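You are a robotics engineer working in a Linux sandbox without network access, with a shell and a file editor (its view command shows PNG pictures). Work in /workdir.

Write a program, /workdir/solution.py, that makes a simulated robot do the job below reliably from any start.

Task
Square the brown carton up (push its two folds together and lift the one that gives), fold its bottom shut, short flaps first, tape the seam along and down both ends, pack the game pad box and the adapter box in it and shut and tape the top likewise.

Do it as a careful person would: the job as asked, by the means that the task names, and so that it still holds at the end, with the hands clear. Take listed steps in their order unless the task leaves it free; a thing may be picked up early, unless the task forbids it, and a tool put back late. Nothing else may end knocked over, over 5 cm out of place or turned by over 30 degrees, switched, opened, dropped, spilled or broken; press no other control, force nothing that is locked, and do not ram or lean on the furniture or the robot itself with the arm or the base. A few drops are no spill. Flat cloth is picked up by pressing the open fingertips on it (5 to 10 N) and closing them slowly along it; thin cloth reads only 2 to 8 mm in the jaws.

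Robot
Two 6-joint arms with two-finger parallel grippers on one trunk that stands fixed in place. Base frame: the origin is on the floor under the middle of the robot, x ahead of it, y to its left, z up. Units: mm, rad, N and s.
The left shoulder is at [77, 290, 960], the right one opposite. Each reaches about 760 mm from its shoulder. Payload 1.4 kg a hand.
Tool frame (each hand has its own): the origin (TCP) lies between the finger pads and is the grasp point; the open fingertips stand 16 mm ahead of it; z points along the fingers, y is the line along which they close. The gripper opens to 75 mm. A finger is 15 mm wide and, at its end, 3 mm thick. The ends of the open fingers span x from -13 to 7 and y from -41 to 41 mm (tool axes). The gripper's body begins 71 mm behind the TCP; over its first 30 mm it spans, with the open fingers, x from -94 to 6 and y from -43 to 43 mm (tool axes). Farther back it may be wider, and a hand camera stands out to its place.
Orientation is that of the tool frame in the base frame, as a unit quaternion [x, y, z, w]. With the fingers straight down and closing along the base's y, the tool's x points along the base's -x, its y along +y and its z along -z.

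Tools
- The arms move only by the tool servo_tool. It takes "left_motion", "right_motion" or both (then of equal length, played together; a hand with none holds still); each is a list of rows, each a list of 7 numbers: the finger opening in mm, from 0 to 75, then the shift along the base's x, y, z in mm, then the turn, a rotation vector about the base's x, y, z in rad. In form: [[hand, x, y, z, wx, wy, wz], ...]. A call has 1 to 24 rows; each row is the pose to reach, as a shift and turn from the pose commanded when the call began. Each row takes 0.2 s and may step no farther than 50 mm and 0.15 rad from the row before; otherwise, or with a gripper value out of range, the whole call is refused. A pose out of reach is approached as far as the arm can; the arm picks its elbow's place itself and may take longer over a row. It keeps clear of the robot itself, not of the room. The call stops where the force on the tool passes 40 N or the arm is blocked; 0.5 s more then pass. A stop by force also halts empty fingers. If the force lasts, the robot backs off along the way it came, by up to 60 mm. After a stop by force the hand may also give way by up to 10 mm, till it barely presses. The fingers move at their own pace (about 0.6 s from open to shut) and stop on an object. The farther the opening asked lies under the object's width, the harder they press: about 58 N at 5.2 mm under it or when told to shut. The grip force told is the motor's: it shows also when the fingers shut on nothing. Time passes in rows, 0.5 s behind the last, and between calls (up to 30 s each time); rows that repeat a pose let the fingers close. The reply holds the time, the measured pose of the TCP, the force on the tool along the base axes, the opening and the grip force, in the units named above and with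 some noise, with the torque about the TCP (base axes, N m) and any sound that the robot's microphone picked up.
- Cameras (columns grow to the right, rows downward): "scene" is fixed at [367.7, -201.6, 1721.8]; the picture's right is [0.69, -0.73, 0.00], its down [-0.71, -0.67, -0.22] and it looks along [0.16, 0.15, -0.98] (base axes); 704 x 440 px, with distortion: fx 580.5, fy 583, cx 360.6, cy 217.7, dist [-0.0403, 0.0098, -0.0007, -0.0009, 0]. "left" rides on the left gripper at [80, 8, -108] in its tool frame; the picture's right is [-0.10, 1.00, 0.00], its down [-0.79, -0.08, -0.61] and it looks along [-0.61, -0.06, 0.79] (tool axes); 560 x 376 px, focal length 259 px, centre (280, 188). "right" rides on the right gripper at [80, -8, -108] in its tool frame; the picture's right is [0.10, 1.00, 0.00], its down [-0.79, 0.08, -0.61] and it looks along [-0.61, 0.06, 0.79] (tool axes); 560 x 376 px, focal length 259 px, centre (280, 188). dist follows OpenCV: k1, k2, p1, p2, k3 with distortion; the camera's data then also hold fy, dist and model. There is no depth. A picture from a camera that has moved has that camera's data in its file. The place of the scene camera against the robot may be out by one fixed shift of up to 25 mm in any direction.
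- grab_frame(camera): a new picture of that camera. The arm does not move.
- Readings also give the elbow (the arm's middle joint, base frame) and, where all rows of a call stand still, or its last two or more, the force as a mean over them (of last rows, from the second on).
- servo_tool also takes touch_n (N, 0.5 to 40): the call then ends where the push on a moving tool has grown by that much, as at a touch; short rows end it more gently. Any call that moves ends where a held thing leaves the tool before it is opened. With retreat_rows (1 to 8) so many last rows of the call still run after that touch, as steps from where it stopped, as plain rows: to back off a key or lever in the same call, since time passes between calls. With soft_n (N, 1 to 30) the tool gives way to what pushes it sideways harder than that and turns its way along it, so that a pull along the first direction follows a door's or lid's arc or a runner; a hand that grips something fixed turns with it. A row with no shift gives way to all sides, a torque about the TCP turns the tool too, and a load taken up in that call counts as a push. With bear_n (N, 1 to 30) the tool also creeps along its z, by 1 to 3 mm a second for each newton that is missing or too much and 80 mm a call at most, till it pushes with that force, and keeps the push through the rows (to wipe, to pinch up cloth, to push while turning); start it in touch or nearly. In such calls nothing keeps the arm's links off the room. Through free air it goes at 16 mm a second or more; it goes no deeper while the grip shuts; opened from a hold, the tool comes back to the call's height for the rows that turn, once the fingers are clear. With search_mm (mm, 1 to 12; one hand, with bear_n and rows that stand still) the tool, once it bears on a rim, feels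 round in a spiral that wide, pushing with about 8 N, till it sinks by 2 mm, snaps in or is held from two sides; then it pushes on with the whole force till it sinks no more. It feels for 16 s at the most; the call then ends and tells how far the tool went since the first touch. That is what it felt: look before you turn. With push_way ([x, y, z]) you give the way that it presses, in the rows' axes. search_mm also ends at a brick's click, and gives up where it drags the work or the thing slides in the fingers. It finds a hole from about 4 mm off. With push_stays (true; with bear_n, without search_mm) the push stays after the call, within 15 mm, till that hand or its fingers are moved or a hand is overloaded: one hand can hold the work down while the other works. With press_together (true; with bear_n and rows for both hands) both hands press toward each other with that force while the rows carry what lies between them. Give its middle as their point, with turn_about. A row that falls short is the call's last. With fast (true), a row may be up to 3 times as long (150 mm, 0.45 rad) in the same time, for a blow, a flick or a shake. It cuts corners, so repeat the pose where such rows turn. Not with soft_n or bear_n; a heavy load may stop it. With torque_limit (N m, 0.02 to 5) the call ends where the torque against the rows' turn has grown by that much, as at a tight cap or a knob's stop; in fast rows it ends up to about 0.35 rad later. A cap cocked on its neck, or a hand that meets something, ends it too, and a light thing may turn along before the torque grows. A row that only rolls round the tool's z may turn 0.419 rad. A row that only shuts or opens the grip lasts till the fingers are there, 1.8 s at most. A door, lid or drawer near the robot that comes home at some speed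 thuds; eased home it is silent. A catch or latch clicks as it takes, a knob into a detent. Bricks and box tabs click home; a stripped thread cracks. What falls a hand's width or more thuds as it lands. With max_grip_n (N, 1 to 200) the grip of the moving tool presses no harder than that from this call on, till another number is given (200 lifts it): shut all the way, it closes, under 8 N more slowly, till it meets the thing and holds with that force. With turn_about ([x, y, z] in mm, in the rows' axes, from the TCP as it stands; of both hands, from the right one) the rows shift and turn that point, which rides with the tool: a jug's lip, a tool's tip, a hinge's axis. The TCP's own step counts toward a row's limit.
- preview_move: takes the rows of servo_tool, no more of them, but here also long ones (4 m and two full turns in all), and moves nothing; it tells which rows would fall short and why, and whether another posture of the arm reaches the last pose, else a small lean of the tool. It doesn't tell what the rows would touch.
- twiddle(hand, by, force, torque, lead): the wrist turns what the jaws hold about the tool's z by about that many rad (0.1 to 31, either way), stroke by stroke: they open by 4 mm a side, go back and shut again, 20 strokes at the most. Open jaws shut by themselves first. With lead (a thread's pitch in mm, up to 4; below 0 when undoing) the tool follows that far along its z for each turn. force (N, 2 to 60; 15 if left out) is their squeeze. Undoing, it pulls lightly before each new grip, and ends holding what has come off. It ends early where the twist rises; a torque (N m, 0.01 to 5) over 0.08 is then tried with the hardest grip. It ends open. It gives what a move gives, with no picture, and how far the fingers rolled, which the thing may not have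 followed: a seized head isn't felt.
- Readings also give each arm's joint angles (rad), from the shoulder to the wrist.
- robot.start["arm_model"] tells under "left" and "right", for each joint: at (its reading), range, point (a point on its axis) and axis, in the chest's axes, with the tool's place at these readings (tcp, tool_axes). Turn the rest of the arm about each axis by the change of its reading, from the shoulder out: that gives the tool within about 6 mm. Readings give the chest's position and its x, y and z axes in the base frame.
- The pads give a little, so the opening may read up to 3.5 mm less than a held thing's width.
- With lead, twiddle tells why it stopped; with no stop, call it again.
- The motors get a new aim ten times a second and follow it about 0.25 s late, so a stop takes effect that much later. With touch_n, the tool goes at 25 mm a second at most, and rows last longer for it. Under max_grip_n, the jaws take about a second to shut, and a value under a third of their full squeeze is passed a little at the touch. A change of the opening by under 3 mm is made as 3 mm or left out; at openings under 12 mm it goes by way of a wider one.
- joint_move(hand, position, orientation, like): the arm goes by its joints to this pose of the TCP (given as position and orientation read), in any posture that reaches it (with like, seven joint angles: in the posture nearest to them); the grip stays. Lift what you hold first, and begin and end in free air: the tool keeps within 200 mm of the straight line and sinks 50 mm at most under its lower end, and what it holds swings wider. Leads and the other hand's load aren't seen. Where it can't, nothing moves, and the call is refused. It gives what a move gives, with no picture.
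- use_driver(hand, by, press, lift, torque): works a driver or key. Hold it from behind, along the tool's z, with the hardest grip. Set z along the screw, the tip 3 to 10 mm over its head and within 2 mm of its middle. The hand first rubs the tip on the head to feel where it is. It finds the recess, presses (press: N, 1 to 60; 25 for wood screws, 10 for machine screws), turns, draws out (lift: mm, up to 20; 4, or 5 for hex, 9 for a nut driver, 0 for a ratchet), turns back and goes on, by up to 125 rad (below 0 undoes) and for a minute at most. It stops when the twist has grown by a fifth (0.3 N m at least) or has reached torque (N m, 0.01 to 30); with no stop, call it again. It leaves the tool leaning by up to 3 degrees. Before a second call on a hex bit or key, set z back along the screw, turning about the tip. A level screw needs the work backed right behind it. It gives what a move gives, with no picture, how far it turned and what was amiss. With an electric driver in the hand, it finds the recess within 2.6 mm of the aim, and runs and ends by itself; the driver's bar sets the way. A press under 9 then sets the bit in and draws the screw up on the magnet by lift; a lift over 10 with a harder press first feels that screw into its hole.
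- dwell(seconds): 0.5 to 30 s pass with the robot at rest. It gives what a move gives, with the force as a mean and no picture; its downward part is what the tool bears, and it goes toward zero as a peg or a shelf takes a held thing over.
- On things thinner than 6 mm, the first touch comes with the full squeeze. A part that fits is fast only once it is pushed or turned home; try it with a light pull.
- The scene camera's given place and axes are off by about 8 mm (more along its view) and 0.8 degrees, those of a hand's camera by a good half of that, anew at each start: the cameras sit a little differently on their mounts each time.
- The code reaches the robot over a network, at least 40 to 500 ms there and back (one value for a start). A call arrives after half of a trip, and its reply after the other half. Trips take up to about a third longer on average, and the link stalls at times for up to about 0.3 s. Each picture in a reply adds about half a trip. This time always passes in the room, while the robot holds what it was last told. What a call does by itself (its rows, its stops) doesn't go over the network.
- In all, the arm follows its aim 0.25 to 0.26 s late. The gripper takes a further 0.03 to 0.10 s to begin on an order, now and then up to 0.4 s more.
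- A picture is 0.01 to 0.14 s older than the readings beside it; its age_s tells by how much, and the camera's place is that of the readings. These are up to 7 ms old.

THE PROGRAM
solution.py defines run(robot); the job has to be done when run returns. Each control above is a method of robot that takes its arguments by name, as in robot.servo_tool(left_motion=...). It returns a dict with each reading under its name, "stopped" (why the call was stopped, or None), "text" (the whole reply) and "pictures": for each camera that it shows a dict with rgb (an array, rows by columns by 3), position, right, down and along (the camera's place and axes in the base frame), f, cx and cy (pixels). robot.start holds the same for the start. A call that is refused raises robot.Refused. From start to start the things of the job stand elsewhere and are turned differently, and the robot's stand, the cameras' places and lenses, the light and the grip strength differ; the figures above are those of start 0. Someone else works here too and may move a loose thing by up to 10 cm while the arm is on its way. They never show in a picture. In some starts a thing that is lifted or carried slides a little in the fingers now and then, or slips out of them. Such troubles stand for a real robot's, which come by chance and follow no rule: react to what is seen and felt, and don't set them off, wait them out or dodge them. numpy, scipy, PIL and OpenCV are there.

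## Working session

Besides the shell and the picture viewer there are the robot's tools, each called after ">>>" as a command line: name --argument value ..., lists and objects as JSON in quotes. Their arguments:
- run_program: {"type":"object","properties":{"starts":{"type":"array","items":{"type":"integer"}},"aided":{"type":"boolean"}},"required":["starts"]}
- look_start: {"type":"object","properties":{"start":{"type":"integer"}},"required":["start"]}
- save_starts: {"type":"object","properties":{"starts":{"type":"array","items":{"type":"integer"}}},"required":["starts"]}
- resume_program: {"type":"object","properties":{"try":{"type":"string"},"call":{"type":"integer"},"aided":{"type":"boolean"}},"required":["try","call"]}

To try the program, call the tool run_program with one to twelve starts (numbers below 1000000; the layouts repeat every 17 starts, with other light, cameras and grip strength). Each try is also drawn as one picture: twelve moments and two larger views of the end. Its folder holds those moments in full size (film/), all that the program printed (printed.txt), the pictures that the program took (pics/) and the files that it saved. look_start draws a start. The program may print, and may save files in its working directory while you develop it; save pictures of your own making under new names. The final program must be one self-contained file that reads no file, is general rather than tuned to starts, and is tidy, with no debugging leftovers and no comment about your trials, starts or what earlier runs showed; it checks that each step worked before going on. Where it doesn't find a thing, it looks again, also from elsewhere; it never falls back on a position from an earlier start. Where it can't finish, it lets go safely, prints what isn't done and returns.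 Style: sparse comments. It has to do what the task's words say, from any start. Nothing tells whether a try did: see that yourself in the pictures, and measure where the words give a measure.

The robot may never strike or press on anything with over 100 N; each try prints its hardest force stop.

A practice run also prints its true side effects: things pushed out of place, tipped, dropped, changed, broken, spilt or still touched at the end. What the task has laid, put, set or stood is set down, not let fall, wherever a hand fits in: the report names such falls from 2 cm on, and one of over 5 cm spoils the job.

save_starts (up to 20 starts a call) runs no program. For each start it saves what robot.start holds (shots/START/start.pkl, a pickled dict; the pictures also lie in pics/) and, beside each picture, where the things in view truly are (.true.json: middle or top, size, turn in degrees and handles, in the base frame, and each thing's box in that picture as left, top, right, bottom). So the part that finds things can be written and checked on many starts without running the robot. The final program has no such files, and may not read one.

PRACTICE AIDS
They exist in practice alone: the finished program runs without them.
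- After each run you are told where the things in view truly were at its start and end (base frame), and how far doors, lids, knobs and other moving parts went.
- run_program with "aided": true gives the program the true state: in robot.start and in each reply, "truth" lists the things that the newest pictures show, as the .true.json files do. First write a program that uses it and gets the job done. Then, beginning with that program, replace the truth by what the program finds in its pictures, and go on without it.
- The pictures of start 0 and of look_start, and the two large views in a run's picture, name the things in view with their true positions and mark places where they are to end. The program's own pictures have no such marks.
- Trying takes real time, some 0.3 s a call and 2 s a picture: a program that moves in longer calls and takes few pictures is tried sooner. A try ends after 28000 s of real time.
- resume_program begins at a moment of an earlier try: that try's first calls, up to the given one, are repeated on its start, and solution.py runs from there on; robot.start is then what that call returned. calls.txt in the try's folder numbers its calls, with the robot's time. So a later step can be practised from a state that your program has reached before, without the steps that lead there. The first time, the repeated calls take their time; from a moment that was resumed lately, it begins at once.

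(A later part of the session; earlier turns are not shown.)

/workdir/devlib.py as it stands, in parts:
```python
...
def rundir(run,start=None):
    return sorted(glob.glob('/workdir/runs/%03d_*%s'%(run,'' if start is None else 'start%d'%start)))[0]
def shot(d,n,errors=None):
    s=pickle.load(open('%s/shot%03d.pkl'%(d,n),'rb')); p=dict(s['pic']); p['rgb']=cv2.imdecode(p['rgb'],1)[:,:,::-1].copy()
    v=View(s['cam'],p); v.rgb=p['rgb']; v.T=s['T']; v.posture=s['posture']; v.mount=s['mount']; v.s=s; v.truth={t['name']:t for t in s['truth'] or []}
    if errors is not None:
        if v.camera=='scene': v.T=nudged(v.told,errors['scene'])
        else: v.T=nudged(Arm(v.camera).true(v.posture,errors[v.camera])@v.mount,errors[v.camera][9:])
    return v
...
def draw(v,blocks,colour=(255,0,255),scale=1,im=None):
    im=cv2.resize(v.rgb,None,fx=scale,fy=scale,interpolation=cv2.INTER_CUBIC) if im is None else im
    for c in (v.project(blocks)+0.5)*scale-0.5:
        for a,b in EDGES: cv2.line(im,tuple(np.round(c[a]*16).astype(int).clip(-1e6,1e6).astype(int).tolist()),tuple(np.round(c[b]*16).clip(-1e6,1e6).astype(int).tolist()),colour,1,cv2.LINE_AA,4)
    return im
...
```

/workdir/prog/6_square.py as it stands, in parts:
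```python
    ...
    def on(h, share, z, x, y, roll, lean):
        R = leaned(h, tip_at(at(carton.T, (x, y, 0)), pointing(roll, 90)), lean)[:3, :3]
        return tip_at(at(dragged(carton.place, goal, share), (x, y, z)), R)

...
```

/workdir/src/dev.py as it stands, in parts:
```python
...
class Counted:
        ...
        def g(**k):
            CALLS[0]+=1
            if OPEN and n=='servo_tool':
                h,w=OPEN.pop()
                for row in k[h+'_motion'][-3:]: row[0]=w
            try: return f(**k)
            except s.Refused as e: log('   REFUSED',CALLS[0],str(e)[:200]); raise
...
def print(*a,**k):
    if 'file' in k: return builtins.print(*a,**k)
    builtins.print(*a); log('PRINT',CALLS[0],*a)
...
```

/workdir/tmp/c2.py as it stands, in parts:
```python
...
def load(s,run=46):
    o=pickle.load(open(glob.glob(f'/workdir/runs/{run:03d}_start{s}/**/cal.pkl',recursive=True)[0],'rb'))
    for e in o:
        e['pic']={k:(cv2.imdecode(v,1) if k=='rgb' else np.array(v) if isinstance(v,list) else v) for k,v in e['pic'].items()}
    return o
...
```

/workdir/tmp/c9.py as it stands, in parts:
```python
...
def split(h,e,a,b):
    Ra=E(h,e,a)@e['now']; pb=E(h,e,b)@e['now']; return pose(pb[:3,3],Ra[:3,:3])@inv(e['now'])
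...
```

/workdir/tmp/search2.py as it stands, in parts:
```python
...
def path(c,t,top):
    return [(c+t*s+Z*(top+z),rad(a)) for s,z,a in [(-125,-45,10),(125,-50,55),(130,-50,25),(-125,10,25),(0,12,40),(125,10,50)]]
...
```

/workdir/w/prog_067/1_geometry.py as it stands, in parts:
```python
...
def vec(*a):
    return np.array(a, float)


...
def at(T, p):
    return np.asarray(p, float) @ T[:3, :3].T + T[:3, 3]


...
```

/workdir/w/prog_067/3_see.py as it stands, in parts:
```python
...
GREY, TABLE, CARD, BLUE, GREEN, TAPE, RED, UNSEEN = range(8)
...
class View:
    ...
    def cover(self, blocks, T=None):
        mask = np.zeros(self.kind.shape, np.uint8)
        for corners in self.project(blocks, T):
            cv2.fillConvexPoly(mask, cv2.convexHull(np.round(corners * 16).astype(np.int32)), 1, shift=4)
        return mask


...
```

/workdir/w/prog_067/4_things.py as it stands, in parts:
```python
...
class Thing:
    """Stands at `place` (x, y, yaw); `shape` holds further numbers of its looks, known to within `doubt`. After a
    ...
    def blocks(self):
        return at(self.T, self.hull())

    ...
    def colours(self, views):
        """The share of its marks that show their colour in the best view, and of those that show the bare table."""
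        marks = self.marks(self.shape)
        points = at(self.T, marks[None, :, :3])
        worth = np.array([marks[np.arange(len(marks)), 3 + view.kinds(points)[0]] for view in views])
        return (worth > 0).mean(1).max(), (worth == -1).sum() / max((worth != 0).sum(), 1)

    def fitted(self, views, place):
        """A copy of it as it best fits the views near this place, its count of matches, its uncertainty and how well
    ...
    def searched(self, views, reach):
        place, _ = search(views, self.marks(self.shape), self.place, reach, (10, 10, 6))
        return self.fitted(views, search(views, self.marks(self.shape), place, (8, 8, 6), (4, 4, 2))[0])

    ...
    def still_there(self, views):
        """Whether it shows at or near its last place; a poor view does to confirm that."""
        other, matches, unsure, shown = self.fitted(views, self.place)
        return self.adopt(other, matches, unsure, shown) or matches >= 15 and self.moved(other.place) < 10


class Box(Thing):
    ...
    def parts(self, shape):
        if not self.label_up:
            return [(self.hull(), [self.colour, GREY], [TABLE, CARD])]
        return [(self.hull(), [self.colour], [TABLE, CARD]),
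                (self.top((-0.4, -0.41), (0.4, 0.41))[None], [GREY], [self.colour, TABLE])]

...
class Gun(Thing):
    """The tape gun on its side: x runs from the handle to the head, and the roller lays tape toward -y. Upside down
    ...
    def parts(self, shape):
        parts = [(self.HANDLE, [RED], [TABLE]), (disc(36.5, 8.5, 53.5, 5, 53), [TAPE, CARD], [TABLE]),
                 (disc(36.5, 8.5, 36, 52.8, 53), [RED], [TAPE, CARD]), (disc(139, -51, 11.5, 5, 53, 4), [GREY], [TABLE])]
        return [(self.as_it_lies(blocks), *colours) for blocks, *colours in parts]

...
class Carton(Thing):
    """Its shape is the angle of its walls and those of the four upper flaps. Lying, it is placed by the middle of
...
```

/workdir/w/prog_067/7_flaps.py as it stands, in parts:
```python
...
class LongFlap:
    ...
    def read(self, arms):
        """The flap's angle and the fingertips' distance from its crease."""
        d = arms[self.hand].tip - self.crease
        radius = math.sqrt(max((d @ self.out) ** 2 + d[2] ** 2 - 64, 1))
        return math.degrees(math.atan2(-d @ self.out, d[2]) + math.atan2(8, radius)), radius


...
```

View /workdir/tmp/a.png

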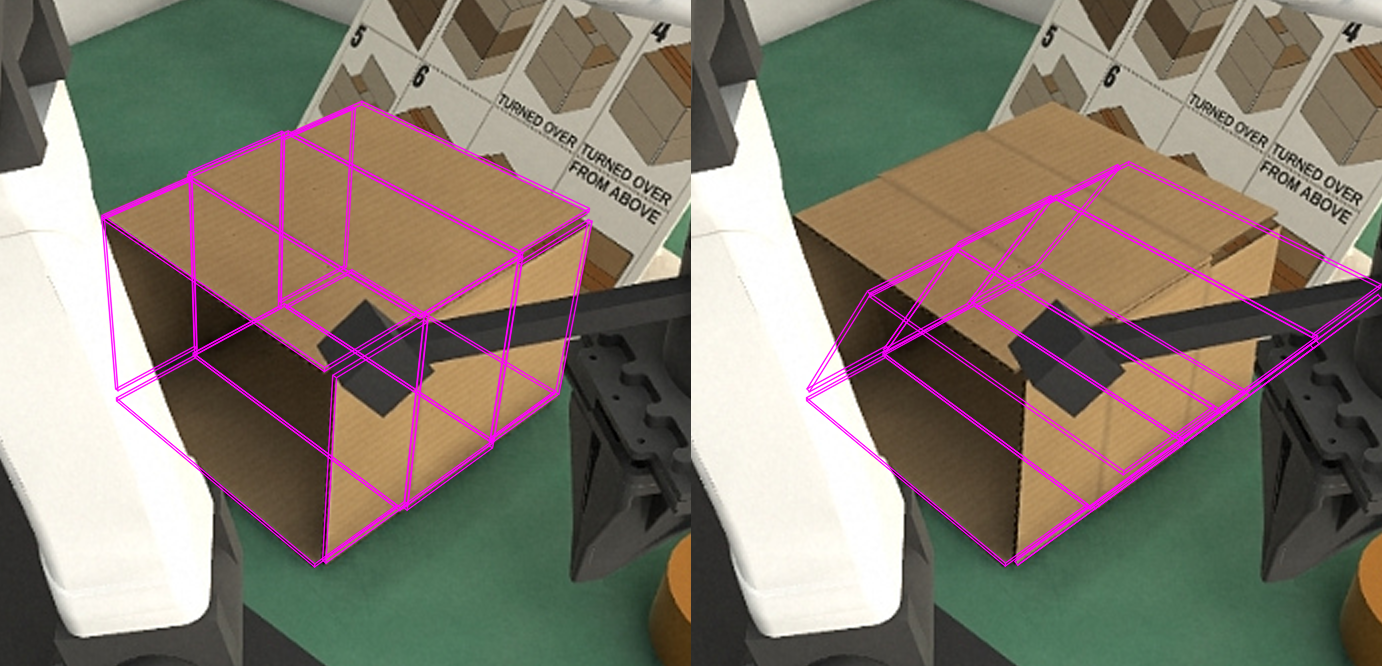

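```bash
cd /workdir && cat > w/mer.py <<'E'
import re
_log=log
def log(*a): pass
res=[]
for d in sorted(glob.glob('runs/06[4-7]_*')):
    if not os.path.exists(d+'/ckpt_square.pkl'): continue
    L=open(d+'/log.txt').read()
    if '  over' not in L: continue
    pre,post=L.split('  over',1)
    for n,true in ((int(re.findall(r'  #(\d+)',pre)[0]),2),(int(re.findall(r'  #(\d+)',post)[0]),92)):
        v=shot(d,n); c=Carton((0,0,0)); vars(c).update(v.s['state']['carton'])
        fits=[]
        for k,(angle,doubt) in enumerate(((91, 4), (60, 15), (25, 15), (2, 2))):
            s=copy(c); s.shape=vec(angle,0,0,0,0); s.doubt=vec(doubt,.1,.1,.1,.1)
            for f in (s.fitted([v],s.place),s.searched([v],s.LOST)):
                cnt=np.bincount(v.kind[v.cover(f[0].blocks())>0],minlength=8)
                fits.append((k,f[0].shape[0],f[1],cnt[CARD]+cnt[TAPE]-3*cnt[TABLE]))
        res.append((d[5:],true,np.array(fits)))
pickle.dump(res,open('w/mer.pkl','wb'))
E
./p < w/mer.py | tail -3; ./p <<'E'
res=pickle.load(open('w/mer.pkl','rb'))
for name,f in (('m',lambda m:m),('sqrt',lambda m:m**.5),('q',lambda m:m**.25),('cap',lambda m:np.minimum(m,40))):
    out=[]
    for d,true,F in res:
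        s=f(F[:,2])*F[:,3]*np.where(F[:,0]==0,1.2,1); ok=abs(F[:,1]-true)<6
        out.append((round(max(s[~ok].max(),0)/s[ok].max(),2),d,true))
    print(name,[(float(a),b,c) for a,b,c in sorted(out)[::-1][:6]])
E
```

```text
   locate carton ['scene'] [478.5 -43.9 -33.2  22.4   0.    0.    0.    0. ] shown 0.83 bare 0.01 unsure [11.4 10.7  3.3] 2
   locate carton ['scene'] [ 414.2 -149.2   -7.7    1.7    0.     0.     0.     0. ] shown 0.58 bare 0.38 unsure [2.3 6.5 1.8] 15
   locate carton ['scene'] [501.8  21.9 -24.8   1.3   0.    0.    0.    0. ] shown 0.8 bare 0.0 unsure [7.8 5.7 1.8] 8
m [(1.14, '064_start121', 92), (1.0, '064_start111', 92), (0.98, '064_start118', 92), (0.96, '065_start128', 92), (0.94, '067_start141', 92), (0.89, '065_start124', 92)]
sqrt [(0.95, '064_start121', 92), (0.91, '064_start111', 92), (0.9, '064_start118', 92), (0.89, '065_start128', 92), (0.86, '065_start122', 2), (0.85, '065_start125', 92)]
q [(0.91, '065_start122', 2), (0.87, '064_start121', 92), (0.87, '064_start118', 92), (0.87, '064_start111', 92), (0.86, '065_start128', 92), (0.84, '065_start125', 92)]
cap [(0.95, '065_start122', 2), (0.9, '064_start115', 2), (0.89, '065_start124', 92), (0.89, '064_start111', 2), (0.88, '065_start134', 2), (0.88, '065_start128', 2)]
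```

```bash
cd /workdir && ./ed <<'E'
sub('4',"return matches * (counts[CARD] + counts[TAPE] - 3 * counts[TABLE])","return np.cbrt(matches) * (counts[CARD] + counts[TAPE] - 3 * counts[TABLE])")
E
grep -B9 -A4 "gun has been moved" runs/067_start141/log.txt | cut -c1-200; grep -h "confirm" runs/06[4-7]_*/log.txt | awk '{n=$NF; $NF=""; k=$0; c[k]++; if(n>m[k])m[k]=n; s[k]=s[k]" "n} END{for(k in c)print k,c[k],m[k]}'; grep -h "confirm tape" runs/06[4-7]_*/log.txt | awk '{print $NF}' | sort -n | tail -20 | tr '\n' ' '
```

```text
  #60 lB=92.5 lW=89.1 rB=92.3 rW=89.1 [323, -76, 871] y-97.0 t90
   locate tape gun ['scene'] [ 377.  -494.2   33.5] shown 0.61 bare 0.0 unsure [1.6 1.4 3. ] 92
   locate tape gun ['scene'] [ 377.  -494.2   33.5] shown 0.61 bare 0.0 unsure [1.6 1.4 3. ] 92
  #62 lB=92.5 lW=89.1 rB=92.3 rW=89.1 [323, -76, 871] y-97.0 t90
   locate tape gun ['right', 'scene'] [ 377.3 -494.2   34.9] shown 0.61 bare 0.13 unsure [1.5 1.2 3. ] 141
   easiest (1, 0) 0.0
  #63 lB=92.5 lW=89.1 rB=92.3 rW=89.1 [323, -76, 871] y-97.0 t90
   locate tape gun ['scene', 'right'] [ 378.  -496.    37.5] shown 0.53 bare 0.23 unsure [0.7 0.6 0.9] 123
   confirm tape gun 0.55
PRINT 173 Trying to seal: the tape gun has been moved.
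FAILED call 173 confirm:require(bare < thing.STRAY + 0.1, f"the  < lift:self.confirm(thing, hand) < move_gun:job.lift("right", gun, grip, 20) < ready_gun:move_gun(job, gun_rest(job), 20) < seal:ready_
  #66 lB=92.5 lW=89.1 rB=92.3 rW=89.1 [323, -76, 871] y-97.0 t90
   recentre left [ 1.  -0.3 -0.2] [ 1.  -0.8  1.2]
   recentre right [ 0.6 -0.2 -0.7] [ 0.7 -0.5  0.5]
--
  #69 lB=92.5 lW=89.1 rB=92.3 rW=89.1 [323, -76, 871] y-97.0 t90
   locate tape gun ['scene'] [ 379.5 -496.1   40. ] shown 0.21 bare 0.0 unsure [1.1 1.  0.9] 42
   locate tape gun ['scene'] [ 372.1 -489.1   23.5] shown 0.21 bare 0.0 unsure [1.  1.1 1. ] 32
  #71 lB=92.5 lW=89.1 rB=92.3 rW=89.1 [323, -76, 871] y-97.0 t90
   locate tape gun ['right', 'scene'] [ 377.3 -494.7   35.2] shown 0.61 bare 0.15 unsure [1.5 1.2 2.8] 126
   easiest (1, 0) 0.0
  #72 lB=92.5 lW=89.1 rB=92.3 rW=89.1 [323, -76, 871] y-97.0 t90
   locate tape gun ['scene', 'right'] [ 377.2 -495.5   36.4] shown 0.53 bare 0.22 unsure [0.7 0.6 0.8] 133
   confirm tape gun 0.54
PRINT 197 Trying to seal: the tape gun has been moved.
FAILED call 197 confirm:require(bare < thing.STRAY + 0.1, f"the  < lift:self.confirm(thing, hand) < move_gun:job.lift("right", gun, grip, 20) < ready_gun:move_gun(job, gun_rest(job), 20) < seal:ready_
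  #75 lB=92.5 lW=89.1 rB=92.3 rW=89.1 [323, -76, 871] y-97.0 t90
   recentre left [-1.2 -1.4 -0.2] [0.9 0.1 1.5]
   recentre right [-0.8  0.2  0.8] [ 0.4 -0.9  1. ]
FAILED call 629 confirm:require(bare < thing.STRAY + 0.1, f"the < lift:self.confirm(thing, hand) < put_in:job.lift("left", box, plan[1], 70) < pack:put_in(job, box, lane) < pack_game_pad:pack(job, job.boxes[0],  1 42)
FAILED call 197 confirm:require(bare < thing.STRAY + 0.1, f"the < lift:self.confirm(thing, hand) < move_gun:job.lift("right", gun, grip, 20) < ready_gun:move_gun(job, gun_rest(job), 20) <  1 seal:ready_gun(job)
FAILED call 173 confirm:require(bare < thing.STRAY + 0.1, f"the < lift:self.confirm(thing, hand) < move_gun:job.lift("right", gun, grip, 20) < ready_gun:move_gun(job, gun_rest(job), 20) <  1 seal:ready_gun(job)
confirm carton  124 0.06
confirm game pad box  30 1.0
confirm tape gun  118 0.55
confirm adapter box  27 0.22
0.0 0.0 0.0 0.0 0.0 0.0 0.03 0.03 0.03 0.03 0.03 0.04 0.04 0.04 0.04 0.08 0.09 0.09 0.54 0.55 
```

```bash
cd /workdir && ./p <<'E' | grep -v locate
d=rundir(67,141)
ims=[]
for n in (61,63,64,65):
    v=shot(d,n); g=Gun('g',(0,0,0)); vars(g).update(v.s['state']['gun'])
    t=v.truth.get('red tape gun'); print(n,v.camera,g.place,t and (t['centre'],t['yaw']))
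    im=draw(v,np.concatenate([at(g.T,p[0]) for p in g.parts(0)]))
    ims.append(cv2.resize(im,(700,460)))
cv2.imwrite('tmp/a.png',np.vstack([np.hstack(ims[:2]),np.hstack(ims[2:])])[:,:,::-1])
E
```

```text
61 right [ 377.42560986 -495.02345169   34.68139733] ([388.0, -487.0, 769.0], 17.0)
63 scene [ 377.26786752 -494.17169152   34.88056753] ([388.0, -487.0, 769.0], 17.0)
64 right [ 377.26786752 -494.17169152   34.88056753] ([388.0, -487.0, 769.0], 17.0)
65 right [ 377.99352584 -496.03950004   37.45520973] ([385.0, -488.0, 773.0], 17.0)
```

View /workdir/tmp/a.png

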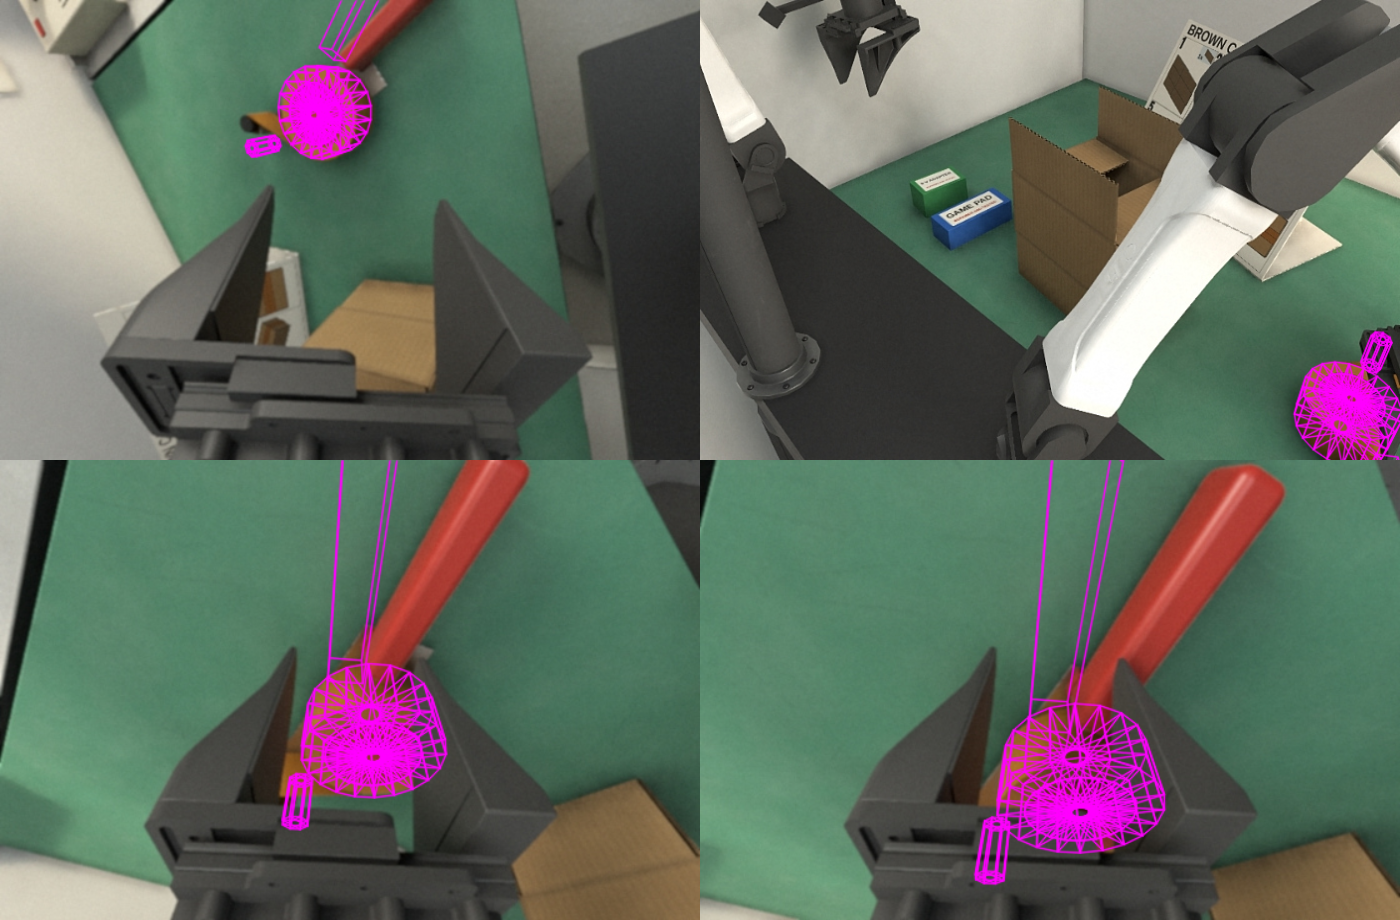

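```bash
cd /workdir && ./ed <<'E'
sub('4','''    def merit(self, views, matches, shown):
        return (matches + 5) * shown
''','''    def refitted(self, views):
        """A fit at its last place or, where the table shows through that, a clearly better one close by."""
        first = self.fitted(views, self.place)
        if first[0].colours(views)[1] < 0.07:
            return first
        second = self.searched(views, (20, 20, 36))
        return second if second[1] >= 20 and second[3] > first[3] + 0.1 else first

    def merit(self, views, matches, shown):
        return (matches + 5) * shown
''')
sub('4','''            yield self.fitted(views, self.place)
''','''            yield self.refitted(views)
''')
sub('4','''        other, matches, unsure, shown = self.fitted(views, self.place)
        return self.adopt''','''        other, matches, unsure, shown = self.refitted(views)
        return self.adopt''')
E
./p <<'E' 
d=rundir(67,141)
for ns in ((61,62),(63,64),(65,)):
    vs=[shot(d,n) for n in ns]; g=Gun('g',(0,0,0)); vars(g).update(vs[0].s['state']['gun'])
    print(ns,g.still_there(vs),g.place)
E
grep -h "locate" runs/06[4-7]_*/log.txt | awk '{for(i=1;i<=NF;i++) if($i=="bare"){b=$(i+1); s=$(i-1)}; m=$NF; if (m>=20 && b>=0.07) print $2,$3,s,b,m}' | sort | awk '{c[$1]++} END{for(k in c)print k,c[k]}'; grep "locate" runs/06[4-7]_*/log.txt | awk '{for(i=1;i<=NF;i++) if($i=="bare"){b=$(i+1); s=$(i-1)}; m=$NF; if (m>=20 && b>=0.11) print}' | cut -c6-170 | head -50
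```

```text
   locate tape gun ['right', 'scene'] [ 377.7 -494.6   35.8] shown 0.61 bare 0.12 unsure [1.5 1.3 3.1] 140
   locate tape gun ['right', 'scene'] [ 369.6 -484.6   16.5] shown 0.84 bare 0.0 unsure [0.5 0.4 0.5] 159
(61, 62) True [ 369.6428824  -484.63021135   16.47461736]
   locate tape gun ['scene', 'right'] [ 377.6 -495.9   37.2] shown 0.53 bare 0.23 unsure [0.7 0.6 0.9] 124
   locate tape gun ['scene', 'right'] [ 369.4 -485.9   16.8] shown 0.89 bare 0.0 unsure [0.5 0.3 0.2] 150
(63, 64) True [ 369.39231748 -485.89293379   16.84070231]
   locate tape gun ['right'] [ 381.8 -494.4   39.5] shown 0.16 bare 0.58 unsure [1.8 1.4 3.6] 32
   locate tape gun ['right'] [ 372.9 -485.2   20.1] shown 0.56 bare 0.0 unsure [0.8 0.5 0.2] 65
(65,) True [ 372.89181238 -485.17189099   20.08537475]
tape 7
carton 208
adapter 74
game 42
064_start110/log.txt:   locate carton ['scene'] [ 416.9 -173.4   -2.8   80.4    0.     0.     0.     0. ] shown 0.5 bare 0.15 unsure [ 0.9 12.   1. ] 46
064_start110/log.txt:   locate carton ['scene'] [ 408.6 -172.    -3.1   24.9    0.     0.     0.     0. ] shown 0.34 bare 0.21 unsure [ 0.9 11.9  0.6] 40
064_start110/log.txt:   locate carton ['scene'] [413.9 -82.4  -2.3  12.1   0.    0.    0.    0. ] shown 0.56 bare 0.12 unsure [0.7 1.  0.5] 84
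064_start110/log.txt:   locate carton ['scene'] [ 409.2 -172.8   -2.4    2.2    0.     0.     0.     0. ] shown 0.32 bare 0.21 unsure [ 0.8 12.   0.5] 35
064_start110/log.txt:   locate carton ['scene'] [413.4 -81.1  -2.7   1.8   0.    0.    0.    0. ] shown 0.55 bare 0.13 unsure [0.5 0.7 0.3] 111
064_start110/log.txt:   locate carton ['left', 'scene'] [ 419.2 -173.5   -2.8   74.1    0.     0.     0.     0. ] shown 0.68 bare 0.14 unsure [ 0.7 12.   0.4] 69
064_start110/log.txt:   locate carton ['left', 'scene'] [ 419.4 -173.3   -2.7   28.3    0.     0.     0.     0. ] shown 0.64 bare 0.14 unsure [ 0.7 12.   0.4] 49
064_start110/log.txt:   locate carton ['left', 'scene'] [ 419.5 -173.3   -2.6    2.     0.     0.     0.     0. ] shown 0.62 bare 0.12 unsure [ 0.7 12.   0.3] 51
064_start110/log.txt:   locate carton ['scene'] [ 389.1 -208.2   43.8   87.6    0.     0.     0.     0. ] shown 0.45 bare 0.45 unsure [7.6 8.4 0.7] 39
064_start111/log.txt:   locate carton ['scene'] [ 420.4 -173.9   -2.6   83.9    0.     0.     0.     0. ] shown 0.68 bare 0.21 unsure [ 0.9 12.   0.7] 72
064_start111/log.txt:   locate carton ['scene'] [ 421.2 -174.    -2.3   81.8    0.     0.     0.     0. ] shown 0.67 bare 0.21 unsure [ 0.9 12.   0.7] 70
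064_start111/log.txt:   locate carton ['scene'] [ 421.3 -174.    -2.1   76.     0.     0.     0.     0. ] shown 0.65 bare 0.2 unsure [ 0.9 12.   0.7] 67
064_start111/log.txt:   locate carton ['scene'] [ 420.4 -173.8   -2.5    2.     0.     0.     0.     0. ] shown 0.59 bare 0.15 unsure [ 0.9 12.   0.7] 46
064_start111/log.txt:   locate carton ['scene'] [ 452.6 -184.2   45.2   82.6    0.     0.     0.     0. ] shown 0.27 bare 0.4 unsure [8.2 7.9 0.6] 55
064_start111/log.txt:   locate carton ['left', 'scene'] [ 423.1 -116.2   -0.9   85.3    0.     0.     0.     0. ] shown 0.52 bare 0.57 unsure [4.4 6.4 2.8] 27
064_start111/log.txt:   locate carton ['left', 'scene'] [ 453.5 -185.    45.2   83.2    0.     0.     0.     0. ] shown 0.75 bare 0.21 unsure [2.4 2.5 0.5] 63
064_start111/log.txt:   locate adapter box ['scene', 'left'] [458.1 240.8   8.7] shown 0.86 bare 0.16 unsure [0.3 0.2 0.5] 165
064_start112/log.txt:   locate carton ['scene'] [ 424.1 -175.8   -3.8   80.8    0.     0.     0.     0. ] shown 0.49 bare 0.13 unsure [ 1.2 12.   0.9] 52
064_start112/log.txt:   locate carton ['scene'] [ 423.9 -175.6   -3.7   25.     0.     0.     0.     0. ] shown 0.33 bare 0.29 unsure [ 1.2 12.   1. ] 32
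064_start112/log.txt:   locate carton ['scene'] [434.1 -75.9  -5.9  68.7   0.    0.    0.    0. ] shown 0.57 bare 0.15 unsure [1.3 6.5 0.6] 70
064_start112/log.txt:   locate carton ['scene'] [ 423.9 -175.6   -3.7    2.     0.     0.     0.     0. ] shown 0.3 bare 0.3 unsure [ 1.2 12.   1. ] 32
064_start112/log.txt:   locate carton ['left', 'scene'] [ 424.5 -175.6   -3.2   85.8    0.     0.     0.     0. ] shown 0.64 bare 0.12 unsure [ 0.9 12.   0.5] 67
064_start112/log.txt:   locate carton ['left', 'scene'] [ 423.4 -179.8   -3.9   55.8    0.     0.     0.     0. ] shown 0.71 bare 0.18 unsure [1.1 3.9 1.1] 34
064_start112/log.txt:   locate carton ['left', 'scene'] [ 423.6 -177.8   -3.9   29.7    0.     0.     0.     0. ] shown 0.73 bare 0.16 unsure [0.9 8.5 0.9] 32
064_start112/log.txt:   locate carton ['scene'] [ 426.  -142.1   -3.8   -1.6    0.     0.     0.     0. ] shown 0.62 bare 0.32 unsure [ 0.9 12.   0.4] 66
064_start112/log.txt:   locate carton ['scene'] [430.6 -73.2  -3.7  -1.7   0.    0.    0.    0. ] shown 0.76 bare 0.23 unsure [0.6 0.8 0.3] 102
064_start112/log.txt:   locate carton ['left', 'scene'] [ 426.3 -136.4   -3.7   -1.7    0.     0.     0.     0. ] shown 0.75 bare 0.17 unsure [0.5 1.  0.5] 75
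064_start112/log.txt:   locate carton ['left', 'scene'] [430.6 -73.2  -3.8  -1.6   0.    0.    0.    0. ] shown 0.67 bare 0.15 unsure [0.7 1.1 0.4] 84
064_start112/log.txt:   locate carton ['left', 'right', 'scene'] [ 426.3 -136.4   -3.8   -1.5    0.     0.     0.     0. ] shown 0.83 bare 0.12 unsure [0.4 0.9 0.4] 
064_start112/log.txt:   locate carton ['right', 'left', 'scene'] [ 429.4 -143.8   -4.4   -1.2    0.     0.     0.     0. ] shown 0.83 bare 0.14 unsure [0.4 0.9 0.4] 
064_start112/log.txt:   locate carton ['scene'] [ 503.6 -120.7   -3.2   -0.6    0.     0.     0.     0. ] shown 0.74 bare 0.25 unsure [0.8 0.7 0.4] 99
064_start112/log.txt:   locate carton ['scene'] [ 434.3 -116.6   -2.5   -1.2    0.     0.     0.     0. ] shown 0.72 bare 0.24 unsure [0.5 0.7 0.3] 115
064_start112/log.txt:   locate carton ['left', 'scene'] [498.9 -92.   -2.8  -1.    0.    0.    0.    0. ] shown 0.68 bare 0.21 unsure [ 1.1 12.   0.6] 67
064_start112/log.txt:   locate carton ['left', 'scene'] [ 496.7 -153.6   -4.3    0.7    0.     0.     0.     0. ] shown 0.75 bare 0.13 unsure [1.  0.7 0.4] 98
064_start112/log.txt:   locate carton ['left', 'right', 'scene'] [499.  -92.1  -2.8  -1.    0.    0.    0.    0. ] shown 0.74 bare 0.26 unsure [ 1.1 12.   0.6] 71
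064_start112/log.txt:   locate carton ['right', 'left', 'scene'] [499.  -92.1  -2.8  -1.    0.    0.    0.    0. ] shown 0.74 bare 0.21 unsure [ 1.1 12.   0.6] 68
064_start112/log.txt:   locate carton ['right', 'left', 'scene'] [ 432.7 -150.2   -2.4   -1.5    0.     0.     0.     0. ] shown 0.79 bare 0.15 unsure [0.4 0.7 0.3] 
064_start112/log.txt:   locate carton ['left', 'right', 'scene'] [500.1 -92.1  -3.1  -1.1   0.    0.    0.    0. ] shown 0.78 bare 0.24 unsure [ 2.4 12.   0.9] 33
064_start112/log.txt:   locate carton ['scene'] [ 503.6 -134.3   -3.7   -0.3    0.     0.     0.     0. ] shown 0.78 bare 0.2 unsure [0.9 1.1 0.5] 84
064_start112/log.txt:   locate carton ['left', 'scene'] [ 503.2 -139.4   -3.4   -0.8    0.     0.     0.     0. ] shown 0.79 bare 0.12 unsure [0.8 0.9 0.6] 89
064_start113/log.txt:   locate carton ['scene'] [ 426.4 -177.1   -2.8   24.5    0.     0.     0.     0. ] shown 0.47 bare 0.24 unsure [ 0.7 12.   0.5] 58
064_start113/log.txt:   locate carton ['scene'] [ 426.3 -177.1   -2.8    2.     0.     0.     0.     0. ] shown 0.46 bare 0.25 unsure [ 0.8 12.   0.5] 54
064_start113/log.txt:   locate carton ['scene'] [ 420.7 -174.1   -6.2   21.2    0.     0.     0.     0. ] shown 0.48 bare 0.2 unsure [ 1.4 11.9  0.5] 56
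064_start113/log.txt:   locate carton ['scene'] [ 430.6 -110.3   -6.8   79.5    0.     0.     0.     0. ] shown 0.61 bare 0.27 unsure [ 1.5 11.9  0.3] 101
064_start113/log.txt:   locate carton ['scene'] [ 420.4 -174.1   -6.5    2.     0.     0.     0.     0. ] shown 0.48 bare 0.21 unsure [ 1.4 11.9  0.5] 58
064_start113/log.txt:   locate carton ['scene'] [ 413.3 -172.    -9.    16.8    0.     0.     0.     0. ] shown 0.47 bare 0.19 unsure [ 2.  11.9  0.6] 54
064_start113/log.txt:   locate carton ['scene'] [ 413.  -172.    -9.3    2.     0.     0.     0.     0. ] shown 0.47 bare 0.2 unsure [ 2.  11.8  0.5] 58
064_start113/log.txt:   locate carton ['scene'] [ 407.5 -170.   -12.2   14.2    0.     0.     0.     0. ] shown 0.46 bare 0.2 unsure [ 2.6 11.7  0.6] 51
064_start113/log.txt:   locate carton ['scene'] [ 407.2 -169.9  -12.6    1.9    0.     0.     0.     0. ] shown 0.46 bare 0.2 unsure [ 2.6 11.7  0.5] 58
064_start113/log.txt:   locate carton ['scene'] [ 418.2 -162.9  -15.3   90.7    0.     0.     0.     0. ] shown 0.22 bare 0.7 unsure [3.  3.9 3.4] 20
```

```bash
cd /workdir
cat mk; ./mk back && timeout 560 ./dr square back 2 5 2>&1 | tail -8
```

```text
#!/bin/bash
# mk LAST: dev build that stops after step LAST
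cd /workdir; cat prog/*.py src/dev.py src/t1.py > solution.py; echo "LAST='$1'" >> solution.py; python3 -m py_compile solution.py
# 2 t=745 calls=318 == seal2|!! room 275 right -3.69|!! room 276 right 0.2
# 5 t=707 calls=302 == seal|!! arms 98 35.88 ['seal', 'fold_near_flap']|== seal2|!! arms 248 36.01 ['seal', 'fold_near_flap']
```

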